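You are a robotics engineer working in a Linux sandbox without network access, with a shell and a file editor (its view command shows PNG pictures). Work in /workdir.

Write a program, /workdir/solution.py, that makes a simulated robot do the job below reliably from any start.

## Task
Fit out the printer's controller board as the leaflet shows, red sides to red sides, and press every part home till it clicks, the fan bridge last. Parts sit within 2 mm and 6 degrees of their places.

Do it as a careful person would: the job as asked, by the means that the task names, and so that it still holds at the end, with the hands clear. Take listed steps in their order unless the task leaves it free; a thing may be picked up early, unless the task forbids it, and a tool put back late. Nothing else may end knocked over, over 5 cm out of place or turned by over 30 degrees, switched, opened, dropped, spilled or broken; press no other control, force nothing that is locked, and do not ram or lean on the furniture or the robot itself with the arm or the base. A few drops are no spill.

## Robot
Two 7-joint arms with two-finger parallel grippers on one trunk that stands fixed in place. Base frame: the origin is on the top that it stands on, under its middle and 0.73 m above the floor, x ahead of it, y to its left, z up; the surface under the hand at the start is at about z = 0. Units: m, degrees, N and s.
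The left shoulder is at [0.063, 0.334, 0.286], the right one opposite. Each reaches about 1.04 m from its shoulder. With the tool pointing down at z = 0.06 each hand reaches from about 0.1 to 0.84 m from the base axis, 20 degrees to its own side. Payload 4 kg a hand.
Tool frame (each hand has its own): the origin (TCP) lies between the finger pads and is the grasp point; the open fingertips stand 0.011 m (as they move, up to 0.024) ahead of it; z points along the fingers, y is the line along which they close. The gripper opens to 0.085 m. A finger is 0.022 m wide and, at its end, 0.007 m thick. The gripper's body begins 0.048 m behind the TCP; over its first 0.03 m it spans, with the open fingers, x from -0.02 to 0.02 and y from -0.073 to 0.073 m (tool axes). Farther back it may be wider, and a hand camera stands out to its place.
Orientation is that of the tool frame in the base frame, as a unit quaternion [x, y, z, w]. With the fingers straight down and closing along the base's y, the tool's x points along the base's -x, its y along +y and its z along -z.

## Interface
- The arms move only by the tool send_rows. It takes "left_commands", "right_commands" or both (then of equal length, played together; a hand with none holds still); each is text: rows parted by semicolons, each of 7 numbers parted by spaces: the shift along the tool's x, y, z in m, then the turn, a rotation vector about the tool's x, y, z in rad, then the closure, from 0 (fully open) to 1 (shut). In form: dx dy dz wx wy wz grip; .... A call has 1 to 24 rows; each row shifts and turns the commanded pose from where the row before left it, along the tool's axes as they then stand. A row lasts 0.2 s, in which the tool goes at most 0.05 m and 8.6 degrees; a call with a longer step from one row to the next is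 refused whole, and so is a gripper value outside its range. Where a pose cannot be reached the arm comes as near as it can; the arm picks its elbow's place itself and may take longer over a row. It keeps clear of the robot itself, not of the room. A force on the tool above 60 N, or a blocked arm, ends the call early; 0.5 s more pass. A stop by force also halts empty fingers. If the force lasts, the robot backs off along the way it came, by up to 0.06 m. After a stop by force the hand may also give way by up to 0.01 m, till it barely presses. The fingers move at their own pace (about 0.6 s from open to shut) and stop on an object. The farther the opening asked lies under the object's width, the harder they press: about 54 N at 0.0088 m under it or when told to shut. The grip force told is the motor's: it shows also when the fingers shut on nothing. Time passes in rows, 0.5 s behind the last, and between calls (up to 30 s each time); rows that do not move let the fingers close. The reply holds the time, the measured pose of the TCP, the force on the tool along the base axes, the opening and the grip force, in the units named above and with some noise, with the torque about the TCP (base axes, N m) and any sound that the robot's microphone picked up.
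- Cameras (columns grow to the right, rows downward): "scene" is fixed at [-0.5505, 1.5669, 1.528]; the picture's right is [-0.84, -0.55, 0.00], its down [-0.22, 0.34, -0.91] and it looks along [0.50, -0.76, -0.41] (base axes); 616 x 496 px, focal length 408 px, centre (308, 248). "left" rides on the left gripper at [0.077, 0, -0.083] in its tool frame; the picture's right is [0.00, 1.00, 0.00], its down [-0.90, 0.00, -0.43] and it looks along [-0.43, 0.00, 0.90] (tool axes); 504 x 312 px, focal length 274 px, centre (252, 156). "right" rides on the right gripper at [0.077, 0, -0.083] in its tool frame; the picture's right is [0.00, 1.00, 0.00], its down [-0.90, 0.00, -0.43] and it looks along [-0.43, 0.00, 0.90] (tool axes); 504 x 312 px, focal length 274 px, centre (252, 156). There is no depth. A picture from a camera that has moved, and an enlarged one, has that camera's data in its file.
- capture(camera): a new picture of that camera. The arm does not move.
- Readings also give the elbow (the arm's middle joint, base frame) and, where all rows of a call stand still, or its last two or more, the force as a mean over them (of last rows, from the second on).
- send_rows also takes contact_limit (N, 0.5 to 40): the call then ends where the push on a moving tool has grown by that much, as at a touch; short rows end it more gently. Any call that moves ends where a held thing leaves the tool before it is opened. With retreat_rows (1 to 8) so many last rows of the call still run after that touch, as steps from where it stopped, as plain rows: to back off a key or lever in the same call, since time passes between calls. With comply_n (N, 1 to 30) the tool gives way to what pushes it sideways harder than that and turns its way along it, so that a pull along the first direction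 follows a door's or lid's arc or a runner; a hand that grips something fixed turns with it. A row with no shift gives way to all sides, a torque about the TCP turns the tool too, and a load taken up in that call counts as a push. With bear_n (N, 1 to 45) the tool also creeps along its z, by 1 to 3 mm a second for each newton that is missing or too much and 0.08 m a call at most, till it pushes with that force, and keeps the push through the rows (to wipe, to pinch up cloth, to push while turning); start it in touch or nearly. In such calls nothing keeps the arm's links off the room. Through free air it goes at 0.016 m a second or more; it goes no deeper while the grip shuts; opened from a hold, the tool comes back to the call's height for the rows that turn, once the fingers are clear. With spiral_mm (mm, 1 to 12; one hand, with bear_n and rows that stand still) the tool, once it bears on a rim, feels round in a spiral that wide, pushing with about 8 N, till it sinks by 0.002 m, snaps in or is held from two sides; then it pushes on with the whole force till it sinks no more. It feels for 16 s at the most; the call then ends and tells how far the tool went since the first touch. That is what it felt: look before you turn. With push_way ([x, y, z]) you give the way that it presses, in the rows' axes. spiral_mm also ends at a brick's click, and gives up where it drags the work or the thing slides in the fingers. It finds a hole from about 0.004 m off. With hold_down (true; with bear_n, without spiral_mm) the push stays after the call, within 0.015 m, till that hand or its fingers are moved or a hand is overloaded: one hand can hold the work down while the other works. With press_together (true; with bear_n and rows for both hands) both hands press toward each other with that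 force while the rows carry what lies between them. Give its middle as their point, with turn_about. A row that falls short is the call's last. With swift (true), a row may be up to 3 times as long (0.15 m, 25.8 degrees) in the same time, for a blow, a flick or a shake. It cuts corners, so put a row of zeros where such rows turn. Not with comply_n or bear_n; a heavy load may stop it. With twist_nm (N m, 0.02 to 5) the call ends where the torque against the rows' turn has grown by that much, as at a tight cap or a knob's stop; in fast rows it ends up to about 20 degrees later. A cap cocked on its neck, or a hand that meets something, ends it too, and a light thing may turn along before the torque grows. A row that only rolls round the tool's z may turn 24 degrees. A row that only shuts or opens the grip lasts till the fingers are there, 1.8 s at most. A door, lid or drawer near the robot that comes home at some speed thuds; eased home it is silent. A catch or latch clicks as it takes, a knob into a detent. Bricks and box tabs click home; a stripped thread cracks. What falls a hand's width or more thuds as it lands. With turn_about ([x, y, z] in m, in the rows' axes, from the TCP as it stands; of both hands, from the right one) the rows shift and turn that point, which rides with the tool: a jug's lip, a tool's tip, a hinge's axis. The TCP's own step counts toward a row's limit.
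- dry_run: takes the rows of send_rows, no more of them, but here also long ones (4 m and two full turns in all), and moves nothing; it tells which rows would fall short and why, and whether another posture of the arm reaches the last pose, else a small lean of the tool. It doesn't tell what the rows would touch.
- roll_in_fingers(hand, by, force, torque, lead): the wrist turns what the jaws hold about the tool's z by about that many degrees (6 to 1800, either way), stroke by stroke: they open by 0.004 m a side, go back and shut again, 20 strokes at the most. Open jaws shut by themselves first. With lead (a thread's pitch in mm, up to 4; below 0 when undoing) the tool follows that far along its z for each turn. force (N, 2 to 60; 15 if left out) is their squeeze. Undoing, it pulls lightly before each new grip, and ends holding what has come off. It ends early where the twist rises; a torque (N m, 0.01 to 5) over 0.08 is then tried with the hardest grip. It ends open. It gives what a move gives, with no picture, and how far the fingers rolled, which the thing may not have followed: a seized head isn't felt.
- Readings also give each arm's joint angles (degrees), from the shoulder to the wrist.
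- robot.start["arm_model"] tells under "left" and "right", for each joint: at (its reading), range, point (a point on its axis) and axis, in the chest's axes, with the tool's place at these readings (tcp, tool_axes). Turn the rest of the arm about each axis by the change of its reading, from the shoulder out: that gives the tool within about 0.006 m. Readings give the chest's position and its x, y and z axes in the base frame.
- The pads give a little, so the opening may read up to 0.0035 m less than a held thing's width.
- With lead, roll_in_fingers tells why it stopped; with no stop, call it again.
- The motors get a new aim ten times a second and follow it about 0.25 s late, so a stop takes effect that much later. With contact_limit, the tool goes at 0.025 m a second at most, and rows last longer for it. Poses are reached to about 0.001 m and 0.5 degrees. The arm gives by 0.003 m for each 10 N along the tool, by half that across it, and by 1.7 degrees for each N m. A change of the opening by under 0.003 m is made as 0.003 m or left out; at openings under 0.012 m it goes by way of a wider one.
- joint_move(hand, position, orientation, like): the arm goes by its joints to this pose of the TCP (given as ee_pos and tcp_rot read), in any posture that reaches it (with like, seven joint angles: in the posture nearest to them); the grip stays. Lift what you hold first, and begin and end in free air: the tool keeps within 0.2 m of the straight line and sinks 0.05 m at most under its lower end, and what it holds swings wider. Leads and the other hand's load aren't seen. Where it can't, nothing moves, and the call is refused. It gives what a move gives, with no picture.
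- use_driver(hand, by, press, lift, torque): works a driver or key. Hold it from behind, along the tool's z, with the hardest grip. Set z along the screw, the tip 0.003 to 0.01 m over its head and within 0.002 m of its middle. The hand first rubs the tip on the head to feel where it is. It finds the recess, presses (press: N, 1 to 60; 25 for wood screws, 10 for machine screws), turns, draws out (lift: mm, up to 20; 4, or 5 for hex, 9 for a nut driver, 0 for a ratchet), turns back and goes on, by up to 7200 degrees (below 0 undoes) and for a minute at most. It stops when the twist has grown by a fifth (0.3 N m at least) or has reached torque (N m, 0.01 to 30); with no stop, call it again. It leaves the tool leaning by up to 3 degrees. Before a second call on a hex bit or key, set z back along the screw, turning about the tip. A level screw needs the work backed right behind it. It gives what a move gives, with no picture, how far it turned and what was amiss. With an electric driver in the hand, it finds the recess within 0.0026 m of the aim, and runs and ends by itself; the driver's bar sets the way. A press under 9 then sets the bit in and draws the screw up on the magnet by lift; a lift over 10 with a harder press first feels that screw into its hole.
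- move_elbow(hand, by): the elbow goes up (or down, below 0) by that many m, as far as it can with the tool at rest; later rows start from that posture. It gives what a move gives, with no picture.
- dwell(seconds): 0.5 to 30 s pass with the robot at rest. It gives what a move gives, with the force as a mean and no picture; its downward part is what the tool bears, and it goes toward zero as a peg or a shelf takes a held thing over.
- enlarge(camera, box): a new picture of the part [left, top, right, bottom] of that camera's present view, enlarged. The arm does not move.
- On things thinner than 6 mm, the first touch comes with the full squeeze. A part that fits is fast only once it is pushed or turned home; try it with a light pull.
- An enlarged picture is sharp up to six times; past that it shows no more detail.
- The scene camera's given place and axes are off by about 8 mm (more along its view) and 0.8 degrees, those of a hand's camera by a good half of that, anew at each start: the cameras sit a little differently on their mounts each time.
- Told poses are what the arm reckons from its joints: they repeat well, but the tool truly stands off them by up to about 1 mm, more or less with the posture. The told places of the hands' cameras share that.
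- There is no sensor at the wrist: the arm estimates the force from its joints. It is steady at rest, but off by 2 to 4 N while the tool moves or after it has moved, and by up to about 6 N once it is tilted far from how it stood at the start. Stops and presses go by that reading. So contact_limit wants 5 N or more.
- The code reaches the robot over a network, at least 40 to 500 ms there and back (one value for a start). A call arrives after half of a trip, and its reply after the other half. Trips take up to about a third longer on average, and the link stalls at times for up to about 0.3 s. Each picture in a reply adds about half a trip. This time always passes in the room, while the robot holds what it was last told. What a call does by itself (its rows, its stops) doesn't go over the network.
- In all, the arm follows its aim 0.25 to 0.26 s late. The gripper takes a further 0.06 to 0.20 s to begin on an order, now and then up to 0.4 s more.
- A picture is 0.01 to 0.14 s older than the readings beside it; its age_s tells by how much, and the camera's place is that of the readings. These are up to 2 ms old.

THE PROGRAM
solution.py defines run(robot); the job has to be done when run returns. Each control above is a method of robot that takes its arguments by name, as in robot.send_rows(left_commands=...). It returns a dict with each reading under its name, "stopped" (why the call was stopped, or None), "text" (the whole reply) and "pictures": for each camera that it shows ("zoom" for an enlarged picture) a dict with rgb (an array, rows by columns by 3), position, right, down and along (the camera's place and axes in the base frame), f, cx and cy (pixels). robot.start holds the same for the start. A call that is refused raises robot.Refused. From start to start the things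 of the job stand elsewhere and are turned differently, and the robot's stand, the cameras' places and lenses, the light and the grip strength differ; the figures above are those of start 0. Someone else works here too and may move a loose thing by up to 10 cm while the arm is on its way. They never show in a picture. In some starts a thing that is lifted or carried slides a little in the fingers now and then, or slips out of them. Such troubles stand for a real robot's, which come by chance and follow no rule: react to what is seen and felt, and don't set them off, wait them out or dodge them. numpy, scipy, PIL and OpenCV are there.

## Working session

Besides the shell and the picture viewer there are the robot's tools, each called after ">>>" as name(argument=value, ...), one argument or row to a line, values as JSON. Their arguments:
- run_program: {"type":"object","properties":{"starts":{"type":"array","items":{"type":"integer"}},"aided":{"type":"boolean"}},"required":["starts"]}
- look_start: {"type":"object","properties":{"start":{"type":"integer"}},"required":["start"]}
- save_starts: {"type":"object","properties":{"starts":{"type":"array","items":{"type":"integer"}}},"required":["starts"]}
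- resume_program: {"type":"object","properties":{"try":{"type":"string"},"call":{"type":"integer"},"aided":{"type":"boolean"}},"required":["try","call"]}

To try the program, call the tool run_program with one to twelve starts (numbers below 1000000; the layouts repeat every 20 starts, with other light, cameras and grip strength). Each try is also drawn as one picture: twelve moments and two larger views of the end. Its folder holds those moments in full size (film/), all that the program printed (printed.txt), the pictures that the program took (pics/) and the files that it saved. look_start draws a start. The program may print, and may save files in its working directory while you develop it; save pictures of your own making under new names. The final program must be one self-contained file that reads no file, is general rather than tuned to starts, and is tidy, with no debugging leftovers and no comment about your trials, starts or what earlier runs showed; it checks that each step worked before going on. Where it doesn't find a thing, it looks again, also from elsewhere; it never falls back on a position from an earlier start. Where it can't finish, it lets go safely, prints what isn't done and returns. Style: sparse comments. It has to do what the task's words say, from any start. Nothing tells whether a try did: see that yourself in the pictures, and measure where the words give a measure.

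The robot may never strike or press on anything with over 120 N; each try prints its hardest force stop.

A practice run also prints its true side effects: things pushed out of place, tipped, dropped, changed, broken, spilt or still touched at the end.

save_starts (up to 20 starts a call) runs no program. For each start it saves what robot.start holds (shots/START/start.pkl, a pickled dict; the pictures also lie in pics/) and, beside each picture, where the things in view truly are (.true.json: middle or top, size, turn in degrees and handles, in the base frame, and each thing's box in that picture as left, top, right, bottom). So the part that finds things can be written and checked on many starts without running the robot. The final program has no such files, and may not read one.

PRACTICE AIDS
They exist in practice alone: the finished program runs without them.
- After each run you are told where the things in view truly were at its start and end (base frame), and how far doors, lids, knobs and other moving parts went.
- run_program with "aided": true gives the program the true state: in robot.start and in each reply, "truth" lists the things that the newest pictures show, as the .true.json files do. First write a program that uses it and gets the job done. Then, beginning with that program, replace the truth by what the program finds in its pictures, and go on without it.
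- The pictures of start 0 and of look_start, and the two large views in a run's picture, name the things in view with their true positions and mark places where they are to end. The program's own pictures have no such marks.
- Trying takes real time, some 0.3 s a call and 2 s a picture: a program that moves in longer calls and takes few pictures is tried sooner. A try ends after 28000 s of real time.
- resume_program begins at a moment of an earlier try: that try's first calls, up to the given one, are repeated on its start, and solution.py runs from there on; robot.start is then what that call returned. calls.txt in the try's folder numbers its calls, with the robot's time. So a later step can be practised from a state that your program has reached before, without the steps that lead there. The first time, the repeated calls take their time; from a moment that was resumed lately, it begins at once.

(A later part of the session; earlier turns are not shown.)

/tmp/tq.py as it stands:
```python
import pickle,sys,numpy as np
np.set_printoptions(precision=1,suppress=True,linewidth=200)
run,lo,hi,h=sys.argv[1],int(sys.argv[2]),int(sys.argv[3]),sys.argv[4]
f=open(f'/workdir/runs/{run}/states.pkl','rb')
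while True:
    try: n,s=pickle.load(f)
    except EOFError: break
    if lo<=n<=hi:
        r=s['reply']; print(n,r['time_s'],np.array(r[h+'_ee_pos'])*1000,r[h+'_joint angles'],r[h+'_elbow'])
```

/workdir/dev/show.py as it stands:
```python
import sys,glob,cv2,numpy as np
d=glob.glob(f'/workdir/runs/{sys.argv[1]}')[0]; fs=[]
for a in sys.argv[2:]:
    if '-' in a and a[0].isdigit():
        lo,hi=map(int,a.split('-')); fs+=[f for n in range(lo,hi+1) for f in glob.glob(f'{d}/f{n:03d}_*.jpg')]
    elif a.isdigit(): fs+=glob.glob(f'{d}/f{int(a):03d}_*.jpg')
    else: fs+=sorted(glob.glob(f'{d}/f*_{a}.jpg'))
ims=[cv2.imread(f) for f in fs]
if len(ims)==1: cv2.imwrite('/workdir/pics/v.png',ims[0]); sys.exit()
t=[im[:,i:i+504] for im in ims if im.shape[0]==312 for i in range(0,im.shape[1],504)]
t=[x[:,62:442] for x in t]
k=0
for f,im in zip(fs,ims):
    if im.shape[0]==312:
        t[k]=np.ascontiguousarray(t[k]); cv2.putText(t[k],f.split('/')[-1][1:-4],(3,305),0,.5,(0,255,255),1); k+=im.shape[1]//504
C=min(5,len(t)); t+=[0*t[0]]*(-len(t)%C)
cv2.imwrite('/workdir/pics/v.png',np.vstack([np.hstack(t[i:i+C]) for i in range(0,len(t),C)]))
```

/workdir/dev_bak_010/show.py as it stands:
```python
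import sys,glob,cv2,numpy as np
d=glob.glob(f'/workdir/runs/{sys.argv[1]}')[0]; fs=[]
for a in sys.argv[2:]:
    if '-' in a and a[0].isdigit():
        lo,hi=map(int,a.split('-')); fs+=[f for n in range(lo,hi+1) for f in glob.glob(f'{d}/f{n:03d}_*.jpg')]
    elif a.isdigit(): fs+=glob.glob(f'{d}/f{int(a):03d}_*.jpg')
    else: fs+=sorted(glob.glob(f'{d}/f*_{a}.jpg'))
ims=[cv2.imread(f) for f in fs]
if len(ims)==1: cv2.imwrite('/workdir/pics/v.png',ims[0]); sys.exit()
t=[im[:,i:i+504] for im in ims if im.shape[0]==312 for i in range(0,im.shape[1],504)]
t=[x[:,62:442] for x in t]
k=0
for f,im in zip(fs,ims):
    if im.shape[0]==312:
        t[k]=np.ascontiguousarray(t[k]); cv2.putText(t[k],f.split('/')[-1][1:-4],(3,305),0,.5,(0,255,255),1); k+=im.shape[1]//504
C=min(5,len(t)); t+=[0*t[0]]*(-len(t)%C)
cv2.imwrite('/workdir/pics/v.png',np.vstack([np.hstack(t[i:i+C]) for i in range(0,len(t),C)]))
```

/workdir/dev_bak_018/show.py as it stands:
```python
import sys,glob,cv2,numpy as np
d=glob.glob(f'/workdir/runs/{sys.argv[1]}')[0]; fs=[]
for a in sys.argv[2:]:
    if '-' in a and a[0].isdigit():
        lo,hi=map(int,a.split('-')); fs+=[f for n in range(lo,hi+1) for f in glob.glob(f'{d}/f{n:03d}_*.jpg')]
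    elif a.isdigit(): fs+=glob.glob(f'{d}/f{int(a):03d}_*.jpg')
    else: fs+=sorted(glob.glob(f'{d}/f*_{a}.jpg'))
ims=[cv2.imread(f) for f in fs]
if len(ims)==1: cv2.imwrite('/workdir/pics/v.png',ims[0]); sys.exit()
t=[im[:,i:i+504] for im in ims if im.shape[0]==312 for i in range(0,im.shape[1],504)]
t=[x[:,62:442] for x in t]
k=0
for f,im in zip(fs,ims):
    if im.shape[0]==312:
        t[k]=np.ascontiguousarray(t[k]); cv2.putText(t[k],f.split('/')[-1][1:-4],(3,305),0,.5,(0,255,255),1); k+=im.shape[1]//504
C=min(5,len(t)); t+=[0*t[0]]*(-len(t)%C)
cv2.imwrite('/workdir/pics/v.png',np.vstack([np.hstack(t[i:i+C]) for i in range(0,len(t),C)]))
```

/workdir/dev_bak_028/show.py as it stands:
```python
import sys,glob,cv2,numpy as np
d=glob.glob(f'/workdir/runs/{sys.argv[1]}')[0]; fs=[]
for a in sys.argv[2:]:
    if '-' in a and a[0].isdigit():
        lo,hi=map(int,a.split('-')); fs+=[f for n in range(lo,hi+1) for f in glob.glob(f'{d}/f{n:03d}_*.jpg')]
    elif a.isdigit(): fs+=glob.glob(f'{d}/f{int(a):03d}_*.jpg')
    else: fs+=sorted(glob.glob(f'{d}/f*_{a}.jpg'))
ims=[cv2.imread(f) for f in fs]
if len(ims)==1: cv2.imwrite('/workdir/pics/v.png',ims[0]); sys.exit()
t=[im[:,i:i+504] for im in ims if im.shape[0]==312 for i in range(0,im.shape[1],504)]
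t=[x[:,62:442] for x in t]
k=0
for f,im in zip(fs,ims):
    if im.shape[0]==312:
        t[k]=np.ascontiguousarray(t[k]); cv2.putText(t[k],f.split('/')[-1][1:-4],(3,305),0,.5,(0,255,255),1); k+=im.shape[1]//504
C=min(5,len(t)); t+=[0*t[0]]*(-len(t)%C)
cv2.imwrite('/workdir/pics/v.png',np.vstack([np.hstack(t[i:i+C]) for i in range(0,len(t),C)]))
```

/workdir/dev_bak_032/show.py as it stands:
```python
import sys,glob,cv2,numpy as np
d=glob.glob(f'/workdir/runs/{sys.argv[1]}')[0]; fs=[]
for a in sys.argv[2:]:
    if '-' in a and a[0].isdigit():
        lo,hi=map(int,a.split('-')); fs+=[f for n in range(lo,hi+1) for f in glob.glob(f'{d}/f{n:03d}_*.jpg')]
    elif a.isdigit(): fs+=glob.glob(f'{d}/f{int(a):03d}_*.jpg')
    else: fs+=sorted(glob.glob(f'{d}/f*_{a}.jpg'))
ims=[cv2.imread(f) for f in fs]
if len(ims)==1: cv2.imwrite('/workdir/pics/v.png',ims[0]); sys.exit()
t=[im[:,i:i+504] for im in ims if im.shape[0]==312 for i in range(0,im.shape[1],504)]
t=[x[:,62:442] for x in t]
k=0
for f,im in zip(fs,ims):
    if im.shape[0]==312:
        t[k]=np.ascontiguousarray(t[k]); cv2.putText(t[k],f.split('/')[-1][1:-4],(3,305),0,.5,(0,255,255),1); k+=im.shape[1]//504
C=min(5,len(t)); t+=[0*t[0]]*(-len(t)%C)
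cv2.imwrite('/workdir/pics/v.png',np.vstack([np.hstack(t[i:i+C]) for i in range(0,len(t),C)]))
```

```bash
cd /workdir; grep -nE "^\[(121[0-9]|122[0-9]) " runs/033_start55/log.txt | cut -c1-300 | grep -v register; python3 /tmp/tq.py 033_start55 1214 1228 left; python3 /tmp/tq.py 033_start55 1214 1228 right; sed -n 1214,1228p runs/033_start55/calls.txt; grep -h "would meet\|hand on\|contact (" runs/03[23]*/log.txt runs/02[78]*/log.txt | sed 's/.*reply//' | cut -c1-200; python3 dev/show.py 033_start46 89-100
```

```text
239:[1210 1933s]   press [ 0.709 -0.025  3.519] [-3.5 -5.9 24.1] 0
240:[1211 1934s]   press [ 0.609 -0.025  2.819] [-4.  -6.7 27. ] 0
241:[1212 1935s]   press [ 0.509 -0.025  2.719] [-3.3 -6.3 28.8] 0
242:[1213 1936s]   reply send_rows {} heard: snap
243:[1213 1936s]   press [ 0.209  0.275 -0.281] [-3.2 -4.3 26.8] 1
244:[1214 1938s]   press [ 0.209  0.275 -0.281] [-2.4 -4.9 29.9] 1
245:[1215 1939s]   eased [ 0.209  0.375 -0.281] [ 1.4 -1.7  2.4]
248:[1219 1942s] #40 seated blue driver 0.73 change [ 0.143  0.307 -0.108  0.603 -0.632  0.164]
249:[1220 1944s] refused right 4 [63.7 41.1 -2.8 82.1  2.6 56.7 22.6] [ 52.816  42.659   2.08   86.641 -31.277  57.484  38.72 ] [0.28  0.156 0.115]
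250:[1221 1948s] refused right 3 [ 57.6  42.   -1.5  84.3 -13.4  57.   29.8] [ 52.816  42.659   2.08   86.641 -31.277  57.484  38.72 ] [0.28  0.156 0.115]
251:[1221 1948s] refused right 2 [ 57.6  42.   -1.5  84.3 -13.4  57.   29.8] [ 55.208  42.33    0.29   85.471 -22.339  57.242  34.26 ] [0.275 0.15  0.111]
252:[1221 1948s] refused right 1 [ 57.6  42.   -1.5  84.3 -13.4  57.   29.8] [ 56.404  42.165  -0.605  84.885 -17.869  57.121  32.03 ] [0.275 0.149 0.11 ]
253:[1221 1948s] refused right 0 [ 57.6  42.   -1.5  84.3 -13.4  57.   29.8] [ 57.002  42.082  -1.052  84.593 -15.635  57.06   30.915] [0.275 0.149 0.11 ]
254:[1222 1950s]   reply send_rows {'contact_limit': 10} stopped in row 3 (left hand): the force on the tool changed by as much as was asked (hand on the other arm); the commanded pose now lies on the row's line, as far along as the tool got
255:[1223 1954s] TROUBLE the left arm cannot make way
1214 1937.6 [332.9 114.3  97.5] [11.3, 63.9, -55.5, 83.8, 33.2, 95.1, 9.4] [0.4301, 0.265, 0.4758]
1215 1938.8 [333.1 114.5  97.8] [11.2, 63.9, -55.6, 83.8, 33.2, 95.2, 9.6] [0.4301, 0.265, 0.4758]
1216 1940.2 [333.1 114.4  97.9] [11.1, 63.9, -55.6, 83.7, 33.1, 95.2, 9.7] [0.4301, 0.265, 0.4758]
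1217 1942.0 [333.1 114.5  97.9] [11.1, 63.9, -55.6, 83.7, 33.1, 95.2, 9.7] [0.43, 0.266, 0.4759]
1218 1942.0 [333.1 114.5  97.9] [11.1, 63.9, -55.6, 83.7, 33.1, 95.2, 9.7] [0.43, 0.266, 0.4759]
1219 1942.0 [333.1 114.5  97.9] [11.1, 63.9, -55.6, 83.7, 33.1, 95.2, 9.7] [0.43, 0.266, 0.4759]
1220 1944.2 [333.  114.5  97.9] [11.1, 63.9, -55.6, 83.7, 33.1, 95.2, 9.7] [0.43, 0.266, 0.4759]
1220 1944.2 [333.  114.5  97.9] [11.1, 63.9, -55.6, 83.7, 33.1, 95.2, 9.7] [0.43, 0.266, 0.4759]
1221 1948.0 [333.1 114.5  98. ] [11.1, 63.9, -55.6, 83.7, 33.1, 95.2, 9.7] [0.43, 0.266, 0.4759]
1221 1948.0 [333.1 114.5  98. ] [11.1, 63.9, -55.6, 83.7, 33.1, 95.2, 9.7] [0.43, 0.266, 0.4759]
1221 1948.0 [333.1 114.5  98. ] [11.1, 63.9, -55.6, 83.7, 33.1, 95.2, 9.7] [0.43, 0.266, 0.4759]
1221 1948.0 [333.1 114.5  98. ] [11.1, 63.9, -55.6, 83.7, 33.1, 95.2, 9.7] [0.43, 0.266, 0.4759]
1221 1948.0 [333.1 114.5  98. ] [11.1, 63.9, -55.6, 83.7, 33.1, 95.2, 9.7] [0.43, 0.266, 0.4759]
1222 1950.5 [332.8 114.7 123.4] [10.9, 61.9, -57.0, 82.9, 31.8, 98.1, 9.2] [0.424, 0.268, 0.489]
1223 1954.0 [333.6 114.1 151. ] [10.8, 59.2, -57.5, 81.8, 30.0, 100.5, 9.7] [0.414, 0.2708, 0.5059]
1224 1957.9 [ 298.3 -121.5  249.9] [12.6, 51.5, -68.0, 76.6, 15.7, 73.1, -14.1] [0.38, 0.268, 0.553]
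1225 1961.2 [378.4 467.3 418. ] [-40.0, -4.1, -15.7, 91.1, -0.4, 80.7, 5.2] [0.0322, 0.3142, 0.705]
1226 1963.5 [314.3 629.3 312.3] [-51.3, 12.2, -2.0, 91.7, 0.6, 76.3, 8.9] [0.1109, 0.4022, 0.697]
1227 1965.3 [314.2 629.4 312.2] [-51.4, 12.2, -2.0, 91.7, 0.5, 76.3, 9.0] [0.1111, 0.4029, 0.697]
1228 1967.1 [314.3 629.3 312.3] [-51.3, 12.2, -2.0, 91.7, 0.5, 76.3, 8.9] [0.1111, 0.402, 0.6969]
1214 1937.6 [286.9 160.5  52.3] [64.1, 46.8, -2.0, 85.6, 2.6, 47.2, 22.9] [0.1989, -0.056, 0.5739]
1215 1938.8 [286.9 160.6  52.3] [64.1, 47.0, -2.0, 85.3, 2.7, 47.7, 22.8] [0.1991, -0.056, 0.5731]
1216 1940.2 [286.1 161.1  52.4] [64.2, 47.0, -2.0, 85.3, 2.5, 47.6, 22.6] [0.1991, -0.056, 0.5731]
1217 1942.0 [286.1 160.4  82.2] [63.9, 44.2, -2.4, 84.3, 2.5, 51.3, 22.6] [0.194, -0.0691, 0.5869]
1218 1942.0 [286.1 160.4  82.2] [63.9, 44.2, -2.4, 84.3, 2.5, 51.3, 22.6] [0.194, -0.0691, 0.5869]
1219 1942.0 [286.1 160.4  82.2] [63.9, 44.2, -2.4, 84.3, 2.5, 51.3, 22.6] [0.194, -0.0691, 0.5869]
1220 1944.2 [286.1 160.8 122.1] [63.7, 41.1, -2.8, 82.1, 2.6, 56.7, 22.6] [0.187, -0.0852, 0.6032]
1220 1944.2 [286.1 160.8 122.1] [63.7, 41.1, -2.8, 82.1, 2.6, 56.7, 22.6] [0.187, -0.0852, 0.6032]
1221 1948.0 [275.7 148.8 110.7] [57.6, 42.0, -1.5, 84.3, -13.4, 57.0, 29.8] [0.2161, -0.095, 0.599]
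1221 1948.0 [275.7 148.8 110.7] [57.6, 42.0, -1.5, 84.3, -13.4, 57.0, 29.8] [0.2161, -0.095, 0.599]
1221 1948.0 [275.7 148.8 110.7] [57.6, 42.0, -1.5, 84.3, -13.4, 57.0, 29.8] [0.2161, -0.095, 0.599]
1221 1948.0 [275.7 148.8 110.7] [57.6, 42.0, -1.5, 84.3, -13.4, 57.0, 29.8] [0.2161, -0.095, 0.599]
1221 1948.0 [275.7 148.8 110.7] [57.6, 42.0, -1.5, 84.3, -13.4, 57.0, 29.8] [0.2161, -0.095, 0.599]
1222 1950.5 [275.8 151.6 116.4] [58.5, 42.1, -1.0, 82.6, -12.6, 58.9, 28.6] [0.212, -0.0931, 0.5981]
1223 1954.0 [275.7 154.5 121.6] [59.6, 42.2, -0.4, 81.0, -11.7, 60.7, 27.3] [0.2081, -0.0889, 0.5979]
1224 1957.9 [275.6 154.1 121.3] [59.3, 42.1, -0.6, 81.4, -11.9, 60.4, 27.6] [0.209, -0.0902, 0.598]
1225 1961.2 [275.6 154.1 121.3] [59.3, 42.1, -0.6, 81.4, -11.9, 60.4, 27.6] [0.209, -0.0902, 0.598]
1226 1963.5 [275.7 154.  121.2] [59.3, 42.1, -0.6, 81.4, -11.9, 60.3, 27.6] [0.209, -0.0902, 0.598]
1227 1965.3 [275.7 154.  121.2] [59.3, 42.1, -0.6, 81.4, -11.9, 60.3, 27.6] [0.209, -0.0902, 0.598]
1228 1967.1 [380.8 113.4 127.1] [54.9, 44.1, -0.9, 74.8, 3.5, 65.0, 32.9] [0.2331, -0.093, 0.5881]
1214 1937.6 s send_rows
1215 1938.8 s send_rows
1216 1940.2 s send_rows
1217 1942.0 s send_rows
1218 1942.1 s enlarge
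1219 1942.3 s enlarge
1220 1944.2 s send_rows
1221 1948.0 s joint_move
1222 1950.5 s send_rows
1223 1954.0 s send_rows
1224 1957.9 s joint_move
1225 1961.2 s joint_move
1226 1963.5 s joint_move
1227 1965.3 s send_rows
1228 1967.1 s joint_move
 send_rows {} right hand out of reach, approached as far as the arm can: row 3 (row 3: the arm would meet the other arm; short by 0.007 m and 0.0 degrees)
 send_rows {} left hand out of reach, approached as far as the arm can: row 2 (row 2: the arm would meet the other arm; short by 0.01 m and 0.0 degrees)
 send_rows {} left hand out of reach, approached as far as the arm can: row 2 (row 2: the arm would meet the other arm; short by 0.01 m and 0.0 degrees)
 send_rows {'contact_limit': 10} stopped in row 3 (left hand): the force on the tool changed by as much as was asked (hand on the other arm); the commanded pose now lies on the row's line, as far alon
 send_rows {} right hand out of reach, approached as far as the arm can: row 2 (row 2: the arm would meet the other arm; short by 0.02 m and 0.0 degrees) | head pan, tilt: [3.3, 68.8]
 send_rows {} right hand out of reach, approached as far as the arm can: row 3 (row 3: the arm would meet the other arm; short by 0.013 m and 0.0 degrees) | head pan, tilt: [3.3, 68.8]
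 send_rows {} right hand out of reach, approached as far as the arm can: row 2 (row 2: the arm would meet the other arm; short by 0.01 m and 0.0 degrees) | head pan, tilt: [3.3, 68.8]
 send_rows {} right hand out of reach, approached as far as the arm can: row 3 (row 3: the arm would meet the other arm; short by 0.007 m and 0.0 degrees) | head pan, tilt: [17.7, 67.9]
 send_rows {} left hand out of reach, approached as far as the arm can: row 2 (row 2: the arm would meet the other arm; short by 0.01 m and 0.0 degrees)
```

View /workdir/pics/v.png

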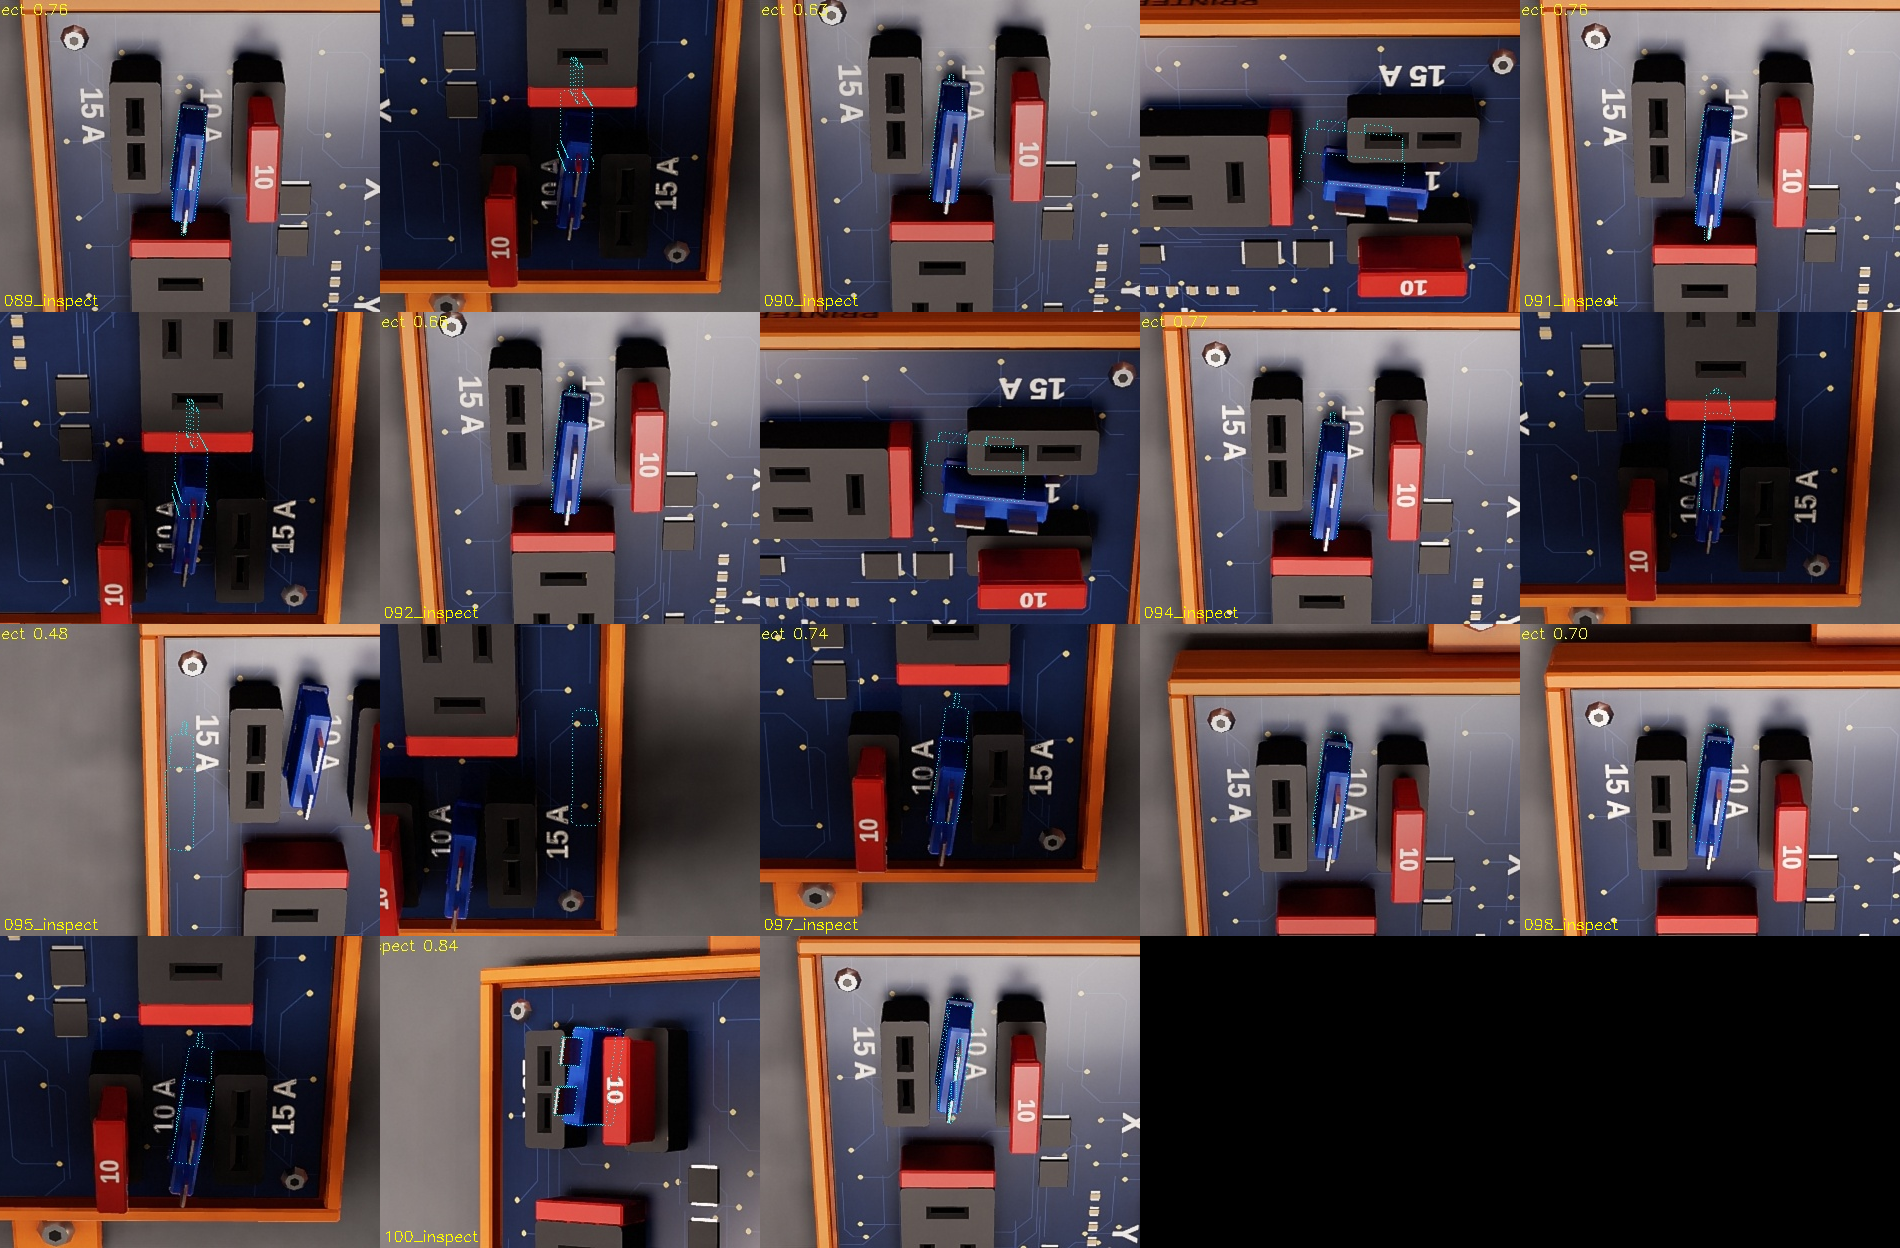

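```bash
cd /workdir; grep -E "spot \[ ?0.2[6-9][0-9]* +0.2[2-5]" runs/033_start55/log.txt | cut -c1-200; echo;  grep -E "^\[(1939|2000|2182) .*spot" runs/033_start55/log.txt | cut -c1-200; python3 - <<'EOF'
import cv2,numpy as np
a=cv2.imread('runs/033_start55/f017_survey.jpg'); b=cv2.imread('runs/033_start55/f085_survey.jpg')
def c(im,x,y,w=130,h=90): return cv2.resize(im[y-h:y+h,x-w:x+w],None,fx=1.9,fy=1.9,interpolation=cv2.INTER_CUBIC)
cv2.imwrite('pics/v.png',np.vstack([np.hstack([c(a,740,315),c(a,1375,265),c(a,278,955),c(a,1650,890)]),np.hstack([c(b,515,340),c(b,1595,240),c(b,130,985),c(b,1868,865)])]))
EOF
cat dev/hold.py; cat dev/replay.py | head -60
```

```text
[411 726s] spot [0.297 0.259 0.005] red [0.07 0.14 0.13 0.25] red fuse 0.3033 4.5624
[837 1309s] spot [0.285 0.243 0.032] purple [0.35 0.03 0.   0.65 0.51 0.06] blue driver 0.4216 -42.3765
[837 1309s] spot [0.287 0.235 0.032] blue [0.14 0.   0.35 0.17 0.13] blue driver 0.2272 -4.8173
[837 1309s] spot [0.293 0.255 0.021] purple [0.   0.   0.   0.63 0.5  0.  ] blue driver 0.2784 -43.9891
[917 1461s] spot [0.297 0.257 0.005] red [0.07 0.07 0.18 0.31] blue driver 0.5026 -35.3433
[917 1461s] spot [0.293 0.243 0.032] red [0.16 0.12 0.24 0.25] blue driver 0.537 -13.4405
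[1131 1758s] spot [0.287 0.235 0.032] blue [0.46 0.64 0.02 0.17 0.05 0.17 0.08] blue driver 0.611 2.5939
[1131 1758s] spot [0.289 0.221 0.013] blue [0.49 0.61 0.   0.   0.   0.   0.  ] blue fuse 0.3879 2.8958
[1131 1758s] spot [0.287 0.241 0.032] purple [0.19 0.26 0.07 0.35 0.48 0.12 0.05] blue driver 0.7181 -6.1612
[1733 2904s] spot [0.277 0.259 0.005] red [0.09 0.21 0.04 0.06] red fuse 0.3275 10.7769
[2534 4356s] spot [0.275 0.259 0.005] red [0.1  0.15 0.03 0.06] red fuse 0.3265 8.3437

[1939 3287s] spot [0.149 0.215 0.013] green [0.88 0.98 0.98 0.97] plug 0.839 211.8273
[1939 3287s] spot [0.265 0.371 0.032] gold [0.83 0.8  0.89 0.93] stick 0.8582 102.6638
[1939 3287s] spot [ 0.231 -0.025  0.013] gold [0.65 0.58 0.19 0.05] relay 0.6468 0.2438
[1939 3287s] spot [ 0.231 -0.011  0.032] gold [0.64 0.56 0.01 0.  ] relay 0.3012 -6.0595
[1939 3287s] spot [0.227 0.159 0.013] blue [0.   0.   0.58 0.68] blue fuse 0.4863 11.7429
[1939 3287s] spot [ 0.231 -0.039  0.005] gold [0.32 0.34 0.   0.  ] stick 0.4104 -37.5944
[2000 3398s] spot [0.147 0.215 0.005] green [0.87 0.97 0.96 0.95] plug 0.8376 212.9762
[2000 3398s] spot [0.265 0.371 0.032] gold [0.81 0.81 0.89 0.93] stick 0.8469 103.4927
[2000 3398s] spot [ 0.231 -0.025  0.013] gold [0.64 0.57 0.23 0.05] relay 0.6509 -3.5777
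[2000 3398s] spot [ 0.231 -0.011  0.032] gold [0.63 0.57 0.   0.  ] stick 0.3193 -20.4355
[2000 3398s] spot [0.227 0.161 0.005] blue [0.   0.   0.59 0.7 ] blue fuse 0.5284 18.6484
[2000 3398s] spot [ 0.231 -0.039  0.005] gold [0.31 0.34 0.   0.  ] stick 0.3928 -47.1486
[2000 3398s] spot [0.227 0.147 0.032] blue [0.   0.   0.28 0.6 ] blue fuse 0.4286 -2.329
[2182 3652s] spot [0.153 0.215 0.005] green [0.99 0.96 0.99 0.96] plug 0.7768 192.9905
[2182 3652s] spot [0.267 0.371 0.021] gold [0.75 0.78 0.88 0.9 ] stick 0.8452 131.5471
[2182 3652s] spot [ 0.231 -0.023  0.013] gold [0.71 0.47 0.03 0.51 0.64] relay 0.7418 10.9615
[2182 3652s] spot [0.227 0.159 0.021] blue [0.05 0.64 0.   0.   0.69 0.  ] blue driver 0.1806 -14.302
[2182 3652s] spot [0.309 0.261 0.005] red [0.08 0.08 0.08 0.02 0.02 0.04] red fuse 0.3158 -0.4627
[2182 3652s] spot [0.277 0.261 0.005] red [0.1  0.15 0.17 0.01 0.02 0.13] red fuse 0.31 -2.0727
[2182 3652s] spot [0.233 0.121 0.013] blue [0.5  0.64 0.07 0.07 0.15 0.09] blue fuse 0.3639 -0.8993
[2182 3652s] spot [0.203 0.177 0.005] red [0.13 0.04 0.08 0.   0.02] red fuse 0.2977 1.5825
[2182 3652s] spot [0.291 0.261 0.005] red [0.07 0.12 0.15 0.01 0.   0.12] red fuse 0.2949 2.6927
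[2182 3652s] spot [0.227 0.145 0.005] blue [0.01 0.73 0.   0.   0.01 0.  ] blue fuse 0.1857 -3.91
import sys, glob, pickle, numpy as np, cv2, time
sys.path.insert(0,'/workdir/dev'); import st
m=st.lib(); m._S['echo']=False
def panoramas(run):
    calls=[l.split() for l in open(f'/workdir/runs/{run}/calls.txt')]
    calls=[(int(c[0]),c[3]) for c in calls if c[0].isdigit()]
    firsts=[calls[i][0] for i in range(1,80) if all(c[1]=='enlarge' for c in calls[i:i+4]) and calls[i-1][1]=='dwell'][:4]
    im=cv2.imread(f'/workdir/runs/{run}/f001_survey.jpg')[:,:,::-1]
    tiles=[im[:624,:1008],im[:624,1008:],im[624:,:1008],im[624:,1008:]]
    _,job=st.load(run,110,m)
    views=[]
    for n,t in zip(firsts,tiles):
        _,j=st.load(run,n,m); j.mount=job.mount
        hand='right' if len(views)<2 else 'left'
        C=j.tool(hand)@m.CAMERA
        views.append(m.View(j,hand,dict(rgb=np.ascontiguousarray(t),f=2*273.9,cx=504,cy=312,position=C[:3,3],right=C[:3,0],down=C[:3,1],along=C[:3,2])))
    return job,views
if __name__=='__main__':
    for run in sys.argv[1:]:
        job,views=panoramas(run)
        out=[]; m.debug=lambda *a: out.append(int(a[1]))
        fixed=[t for t in job.things if not t.loose and t.name!='holder']
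        scans=[m.Scan(v,fixed) for v in views]
        hs=m.find_holders(scans,job.board,job.random)
        b=m.find_bridge(scans,fixed,job.board,job.random)
        spots=m.find_spots(scans,job.board)
        print(run,out,[(m.HOLDERS.index(h.shape),(h.pose[:2,3]*1000).round()) for h in hs],len(b),len(spots),[job.gain[h].round(2) for h in m.HANDS])
import sys, glob, json, pickle, cv2, numpy as np, re
sys.path.insert(0,'/workdir/dev'); import st
rgb=lambda f: cv2.imread(f)[:,:,::-1].copy()
def pictures(run):
    d=f'/workdir/runs/{run}'
    calls=[int(l.split()[0]) for l in open(d+'/calls.txt') if 'enlarge' in l]
    return [(n,{**json.load(open(f[:-3]+'json')),'file':f}) for n,f in zip(calls,sorted(glob.glob(d+'/pics/*_zoom.png'), key=lambda f:int(f.split('/')[-1].split('_')[0])))]
def scene(m,run,k=1):
    d=f'/workdir/runs/{run}'; log=open(d+'/log.txt').read()
    robot=st.Fake(); robot.start={'pictures':{h:{'rgb':rgb(f'{d}/pics/000_{h}.png')} for h in m.HANDS}}
    job=m.Job(robot)
    for h,v in zip(m.HANDS,re.findall(r'array\(\[(.*?)\]\)',re.search('calibrated.*',log)[0])): job.mount[h]=m.twist(np.array(eval(v))/1000)
    for name,T,loose,key in pickle.load(open(f'{d}/things{k:03d}.pkl','rb')):
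        sh=m.SHAPES.get(name) or {'board':m.BOARD,'wall':m.WALL,'leaflet':m.LEAFLET,'neighbours':m.NEIGHBOURS,'robot':m.MAST if key else m.FEET,'holder':m.HOLDERS[int(key)]}[name]
        job.things.append(m.Thing(name,sh,T)); job.things[-1].loose=loose
    job.board=[t for t in job.things if t.name=='board'][0]
    job.reply={'left_joint angles':[-42.8,5.4,4.1,96.6,-0.6,78.2,136.9],'right_joint angles':[-43.9,5.1,2.8,96.9,-0.3,77.8,-43.4],'left_opening':.0851,'right_opening':.0851}
    for h in m.HANDS: place(m,job,h)
    return job
def place(m,job,h,T=None):
    if T is None:
        P,R=m.forward(h,job.joints(h)); T=m.pose(P[0,-1],R[0])
    job.reply[h+'_ee_pos']=T[:3,3]; job.reply[h+'_tcp_rot']=m.Rotation.from_matrix(T[:3,:3]).as_quat()
def view(m,job,hand,p,im=None):
    place(m,job,hand,m.pose(p['position'],m.Rotation.from_matrix(np.array([p[k] for k in ('right','down','along')]).T).as_matrix())@m.inv(m.CAMERA))
    v=m.View(job,hand,{**p,'rgb':rgb(p['file']) if im is None else im}); place(m,job,hand); return v
def survey(m, run):
    P=pictures(run); log=open(f'/workdir/runs/{run}/log.txt').read()
    cal=int(re.search(r'\[(\d+) \d+s\] calibrated',log)[1]); end=int(re.search(r'\[(\d+) \d+s\] #1 survey',log)[1])
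    job=scene(m,run); far=[]; zooms=[]; i=0
    while i<len(P):
        n,p=P[i]
        if n<=cal and i+3<len(P) and P[i+3][0]==n+3 and abs(p['f']-548)<15:
            im=[rgb(q['file']) for _,q in P[i:i+4]]
            far.append(view(m,job,'right' if len(far)<2 else 'left',p,np.vstack([np.hstack(im[:2]),np.hstack(im[2:])]))); i+=4; continue
        if cal<n<=end:
            if P[i-1][0]!=n-1 or not zooms: zooms.append([])
            zooms[-1].append(view(m,job,min(far,key=lambda v:np.linalg.norm(v.told[:3,3]-p['position'])).hand,p))
        i+=1
    return job,far,zooms
if __name__=='__main__':
    import resource,time
    m=st.lib(); m._S['echo']=sys.argv[1]=='v'
    for run in sys.argv[2:]:
        job,far,zooms=survey(m,run); t=time.time()
        fixed=[t for t in job.things if not t.loose and t.name!='holder']
        print(run,'leaflet',m.find_leaflet(far,job.board).middle,[t.middle for t in fixed if t.name=='leaflet'],flush=True)
        scans=[m.Scan(v,fixed) for v in far]
        big=m.find_holders(scans,job.board,job.random)+m.find_bridge(scans,job.board)
        spots=m.find_spots(scans,job.board)
        parts=m.find_parts(spots,zooms,fixed+big,job.random)
        print(run,[(t.name,(t.middle*1000).round().astype(int).tolist()) for t in big+parts],len(parts),'%.0fs'%(time.time()-t),resource.getrusage(0).ru_maxrss//1024,'MB',flush=True)
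```

View /workdir/pics/v.png

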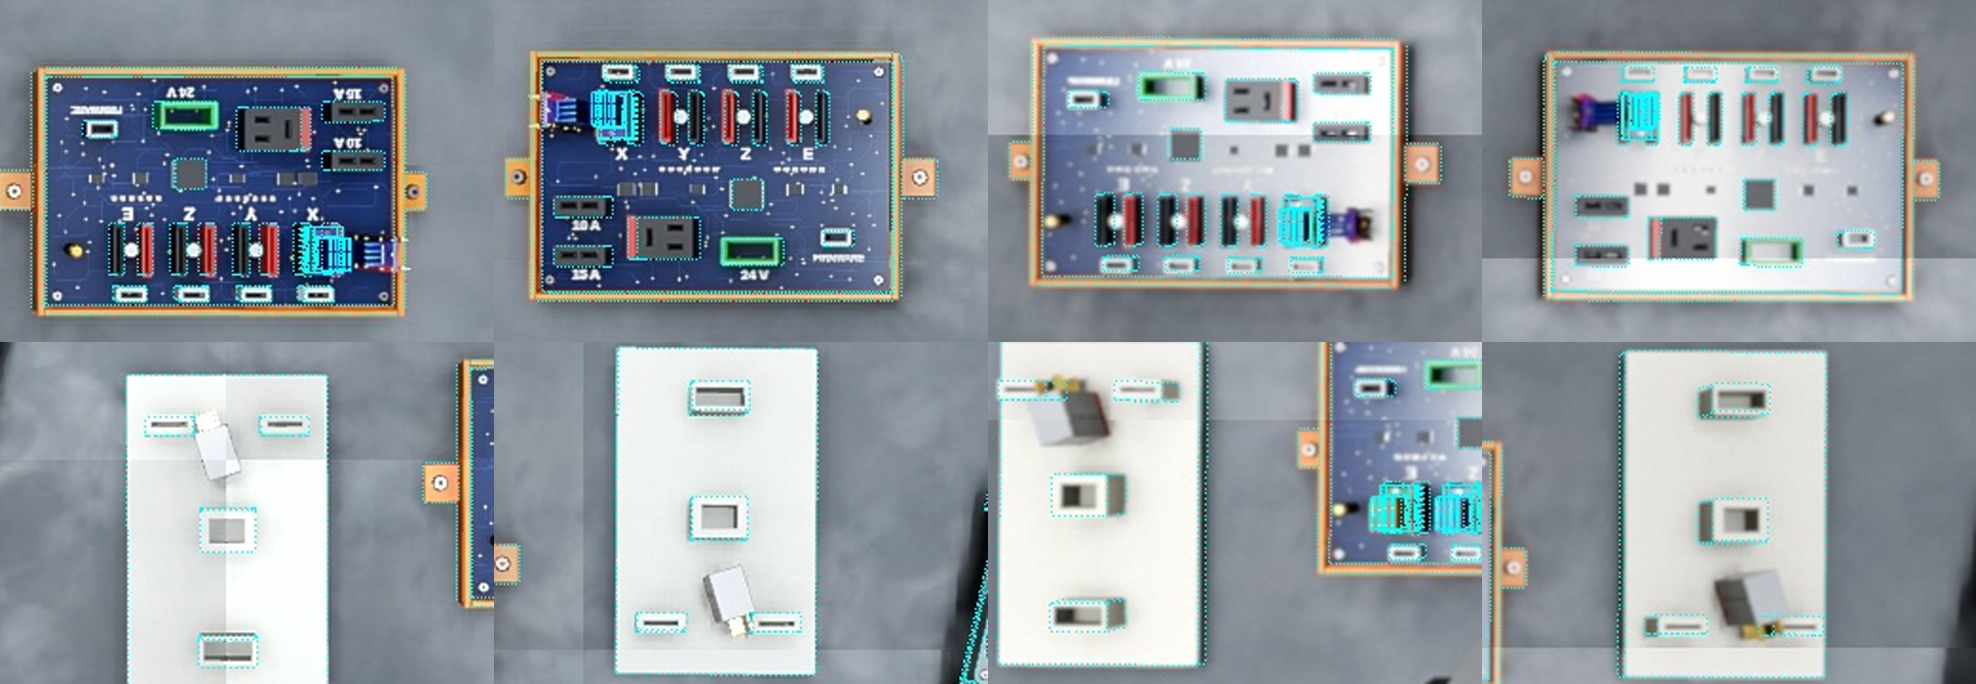

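```bash
cd /workdir; cat dev/e_edges.py; cat dev/b_model.py | sed -n 1,88p; ls runs/033_start55/pics | head -5; ls runs/033_start55/pics | wc -l; grep -c enlarge runs/033_start55/calls.txt
```

```text
# ---------------------------------------------------------------- pictures and edge fitting

PICTURE, FOCAL = np.array([504.0, 312.0]), 273.9


class View:
    """One picture of a hand's camera, with the fingers that may hide things in it."""

    def __init__(self, arms, hand, picture):
        self.hand, self.mounts, self.rgb, self.f = hand, arms.mount, picture["rgb"], picture["f"]
        self.centre = np.array([picture["cx"], picture["cy"]]) - 0.5
        self.size = np.array(self.rgb.shape[1::-1])
        axes = np.array([picture[k] for k in ("right", "down", "along")]).T
        self.told = pose(picture["position"], Rotation.from_matrix(axes).as_matrix())
        self.fingers = [(finger_shape(arms.opening(h)), arms.tool(h)) for h in HANDS]
        self.gain, self.nudge = arms.gain[hand], np.zeros(6)
        self.smooth = cv2.GaussianBlur(np.sqrt(self.rgb.astype(np.float32) / 255), (0, 0), 0.9)

    @property
    def pose(self):
        return self.told @ self.mounts[self.hand]

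    def project(self, points, camera=None):
        Q = apply(inv(self.pose if camera is None else camera), points)
        return self.f * Q[..., :2] / np.maximum(Q[..., 2:], 0.01) + self.centre

    def rays(self, pixels):
        xy = (np.asarray(pixels) - self.centre) / self.f
        return np.concatenate([xy, np.ones(xy.shape[:-1] + (1,))], -1) @ self.pose[:3, :3].T

    def inside(self, pixels, border):
        return ((pixels >= border) & (pixels <= self.size - 1 - border)).all(-1)

    def hidden(self, points, others=()):
        eye, covered = self.pose[:3, 3], np.zeros(len(points), bool)
        for shape, T in [*self.fingers, *others]:
            covered |= shape.cast(apply(inv(T), eye), (points - eye) @ T[:3, :3]).min(0) < 0.997
        return covered


def find_edges(view, camera, shape, T, reach, others):
    """Model edge samples, the planes through the camera in which they show, their weights, a pixel's size, and how many are due."""
    index = shape.outline(apply(inv(T), camera[:3, 3]))
    points = apply(T, shape.points[index])
    pixels, scale = view.project(points, camera), view.f / np.maximum(apply(inv(camera), points)[:, 2], 0.01)
    along = view.project(points + 1e-4 * shape.tangents[index] @ T[:3, :3].T, camera) - pixels
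    framed = view.inside(pixels, 3) & (np.linalg.norm(along, axis=1) > 0.3e-4 * scale)
    keep = framed & ~view.hidden(points, others)
    due = max(keep.sum(), 0.2 * framed.sum())
    if not keep.any():
        return index[:0], np.zeros((0, 3)), np.zeros(0), 1.0, due
    index, pixels, along, scale = index[keep], pixels[keep], unit(along[keep]), np.median(scale[keep])
    across, span = along[:, ::-1] * [1, -1], int(max(3, np.ceil(2 * reach * scale)))
    steps = np.arange(-span - 1, span + 2)
    grids = [(pixels[:, None] + steps[:, None] * across[:, None] + t * along[:, None]).astype(np.float32) for t in (-1.5, 0, 1.5)]
    profile = sum(cv2.remap(view.smooth, g[..., 0], g[..., 1], cv2.INTER_LINEAR, borderMode=cv2.BORDER_REPLICATE) for g in grids) / 3
    slope, steps = np.linalg.norm(profile[:, 2:] - profile[:, :-2], axis=2), steps[2:-2]
    peaks = slope[:, 1:-1] * ((slope[:, 1:-1] >= slope[:, :-2]) & (slope[:, 1:-1] >= slope[:, 2:]))
    rows, k = np.arange(len(index)), (np.sqrt(peaks) * np.exp(-0.5 * (steps / (reach * scale + 1)) ** 2)).argmax(1)
    a, b, c = slope[rows, k], slope[rows, k + 1], slope[rows, k + 2]
    offset = steps[k] + np.clip(0.5 * (a - c) / np.minimum(a - 2 * b + c, -1e-6), -0.5, 0.5)
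    found = (pixels + offset[:, None] * across - view.centre) / view.f
    planes = unit(np.c_[across, -(across * found).sum(1)])
    return index, planes, np.clip((peaks[rows, k] - 0.015) / 0.07, 0, 1), 1 / scale, due


def fit_edges(shape, T, views, reaches, slack=(3, 3, 3, 15, 15, 15), others=(), wander=0.6, calibrate=False):
    """Refine a pose (slack in mm and degrees); gives it, as the first view has it, and the share of edges borne out."""
    stances = []
    for view in views:
        view.stance = next((i for i, S in enumerate(stances) if np.abs(S - view.told).max() < 0.001), len(stances))
        stances += [view.told] * (view.stance == len(stances))
    # The unknowns, six each: the shape's pose, both camera mounts, and the error of every stance.
    spread = np.r_[slack, [4, 4, 4, 0.6, 0.6, 0.6] * 2, np.tile(wander * np.repeat([1, 0.2], 3), len(stances))]
    spread = spread.reshape(-1, 6) * np.repeat([MM, np.pi / 180], 3)
    spread[1:4] *= 1 if calibrate else 1e-3
    state, support = np.zeros_like(spread), 0.0
    for view in views if calibrate else ():
        state[3 + view.stance] = view.nudge
    for reach in np.array(reaches) * MM:
        H, g, good, seen = np.diag(spread.ravel() ** -2), (state / spread ** 2).ravel(), 0.0, 1e-9
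        S = T @ twist(state[0])
        for view in views:
            blocks = [0, 1 + HANDS.index(view.hand), 3 + view.stance]
            camera = view.pose @ twist(state[blocks[1]] + state[blocks[2]])
            index, planes, weight, pixel, due = find_edges(view, camera, shape, S, reach, others)
            relative, local = inv(camera) @ S, shape.points[index]
            points, normals = apply(relative, local), planes @ relative[:3, :3]
            miss, own = (points * planes).sum(1), -np.c_[planes, np.cross(points, planes)]
            J = np.c_[normals @ twist(state[0])[:3, :3].T, np.cross(local, normals), own, own]
            good, seen = good + weight @ np.exp(-0.5 * (miss / (0.15 * MM + 0.5 * pixel)) ** 2), seen + due
            weight = weight / (1 + (miss / (0.4 * reach + 0.4 * pixel)) ** 2) / (0.3 * MM + 1.5 * pixel + 0.5 * reach) ** 2
            columns = (6 * np.array(blocks)[:, None] + np.arange(6)).ravel()
            H[np.ix_(columns, columns)] += J.T @ (J * weight[:, None])
            g[columns] += J.T @ (weight * miss)
        state, support = state - np.linalg.solve(H, g).reshape(-1, 6), good / seen
    if calibrate:
        for hand, change in zip(HANDS, state[1:3]):
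            views[0].mounts[hand] = views[0].mounts[hand] @ twist(change)
    return T @ twist(state[0]), support

# ---------------------------------------------------------------- shapes made of boxes

CORNERS = np.array(list(itertools.product((-1, 1), repeat=3)), float)

COLOURS = ("red", "orange", "gold", "green", "blue", "purple", "white", "grey", "black", "metal", "pin", "navy", "any")
DIRECTIONS = np.array([turn(UP, 137.508 * i) @ [np.sqrt(1 - z * z), 0, z] for i, z in enumerate(np.linspace(-0.995, 0.995, 200))])


class Shape:
    """Boxes in mm as (colour, x0, x1, y0, y1, z0, z1, chamfer); rings (x, y, z, radius, *normal) are drawn on faces."""

    def __init__(self, boxes, spacing=1.0, blank=(), rings=()):
        self.colours = [b[0] for b in boxes]
        table = np.array([b[1:] for b in boxes], float) * MM
        self.lo, self.hi, self.chamfer = table[:, 0:6:2], table[:, 1:6:2], table[:, 6]
        self.corners = ((self.lo + self.hi)[:, None] / 2 + (self.hi - self.lo)[:, None] / 2 * CORNERS).reshape(-1, 3)
        self.middle = (self.lo.min(0) + self.hi.max(0)) / 2
        self.radius = np.linalg.norm(self.corners - self.middle, axis=1).max()
        samples = [s for i in range(len(boxes)) if self.colours[i] not in ("any", *blank) for s in self.edges(i, spacing * MM)]
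        samples += [self.ring(np.array(r[:3]) * MM, r[3] * MM, np.array(r[4:]), spacing * MM) for r in rings]
        self.looks = {}
        if samples:
            self.points, self.tangents, self.first, self.second, self.owner, self.sharp = map(np.concatenate, zip(*samples))

    def edges(self, i, spacing):
        lo, hi, c, axes = self.lo[i], self.hi[i], self.chamfer[i], np.eye(3)
        for k, sa, sb in itertools.product(range(3), (-1, 1), (-1, 1)):
            a, b = (k + 1) % 3, (k + 2) % 3
            length = hi[k] - lo[k] - 2 * c
            n = int(length / spacing + 0.3)
            if n < 1:
                continue
            X = np.empty((n, 3))
            X[:, k] = lo[k] + c + (np.arange(n) + 0.5) / n * length
            X[:, a], X[:, b] = (hi if sa > 0 else lo)[a], (hi if sb > 0 else lo)[b]
            na, nb = sa * axes[a], sb * axes[b]
            lines = [(X - c * nb, na, unit(na + nb)), (X - c * na, nb, unit(na + nb))] if c else [(X, na, nb)]
            for P, n1, n2 in lines:
                yield (P, *(np.tile(v, (n, 1)) for v in (axes[k], n1, n2)), np.full(n, i), np.full(n, c == 0))

    def ring(self, centre, radius, normal, spacing):
        a = np.arange(0, 2 * np.pi, spacing / radius)[:, None]
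        out, normals = np.cos(a) * np.roll(normal, 1) + np.sin(a) * np.roll(normal, 2), np.tile(normal, (len(a), 1))
        return centre + radius * out, np.cross(normal, out), normals, normals, np.zeros(len(a), int), np.ones(len(a), bool)

    def cast(self, origin, rays):
        """Ray parameter at which each ray enters each box, inf for a miss."""
        if len(rays) > 20000:
            return np.hstack([self.cast(origin, rays[i:i + 20000]) for i in range(0, len(rays), 20000)])
        step = 1 / np.where(np.abs(rays) < 1e-9, 1e-9, rays).astype(np.float32)
        lo, hi = (self.lo - origin).astype(np.float32), (self.hi - origin).astype(np.float32)
        near, far = np.float32(0), np.float32(np.inf)
        for k in range(3):
            a, b = lo[:, k, None] * step[:, k], hi[:, k, None] * step[:, k]
            near, far = np.maximum(near, np.minimum(a, b)), np.minimum(far, np.maximum(a, b))
        return np.where(near < far, near, np.inf)

    def outline(self, eye):
        """Indices of the edge samples that can be seen from a point."""
        rays = self.points - eye
        front1, front2 = (rays * self.first).sum(1) < 0, (rays * self.second).sum(1) < 0
        index = np.flatnonzero((front1 != front2) | (front1 & self.sharp))
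        hits = self.cast(eye, rays[index])
        hits[self.owner[index], np.arange(len(index))] = np.inf
        return index[hits.min(0) > 1 - 0.15 * MM / np.linalg.norm(rays[index], axis=1)]

    def look(self, k, count):
        """Surface points seen from the k-th direction, their colours, and the area (mm2) that each stands for."""
        if (k, count) not in self.looks:
            d = DIRECTIONS[k]
            u = unit(np.cross(d, (0.3, 0.5, 0.8)))
            axes = np.array([u, np.cross(d, u)])
            flat = (self.corners - self.middle) @ axes.T
            grid = np.arange(4 * count)[:, None] * [0.754878, 0.569840] % 1 * np.ptp(flat, axis=0) + flat.min(0)
            eye, rays = self.middle + d, grid @ axes - d
            hits = self.cast(eye, rays)
            colours = np.array([COLOURS.index(c) for c in self.colours])[hits.argmin(0)]
            seen = np.flatnonzero(np.isfinite(hits.min(0)) & (colours != COLOURS.index("any")))
            some = np.resize(seen, count)
            area = np.prod(np.ptp(flat, axis=0) / MM) * len(seen) / len(grid) / count
            self.looks[k, count] = eye + np.minimum(hits.min(0)[some, None], 2) * rays[some], colours[some], area
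        return self.looks[k, count]

    def distance(self, points):
        d = np.maximum(self.lo[:, None] - points, points - self.hi[:, None])
        return (np.linalg.norm(np.maximum(d, 0), axis=2) + np.minimum(d.max(2), 0)).min(0)


000_left.json
000_left.png
000_right.json
000_right.png
000_scene.json
2250
1121
```

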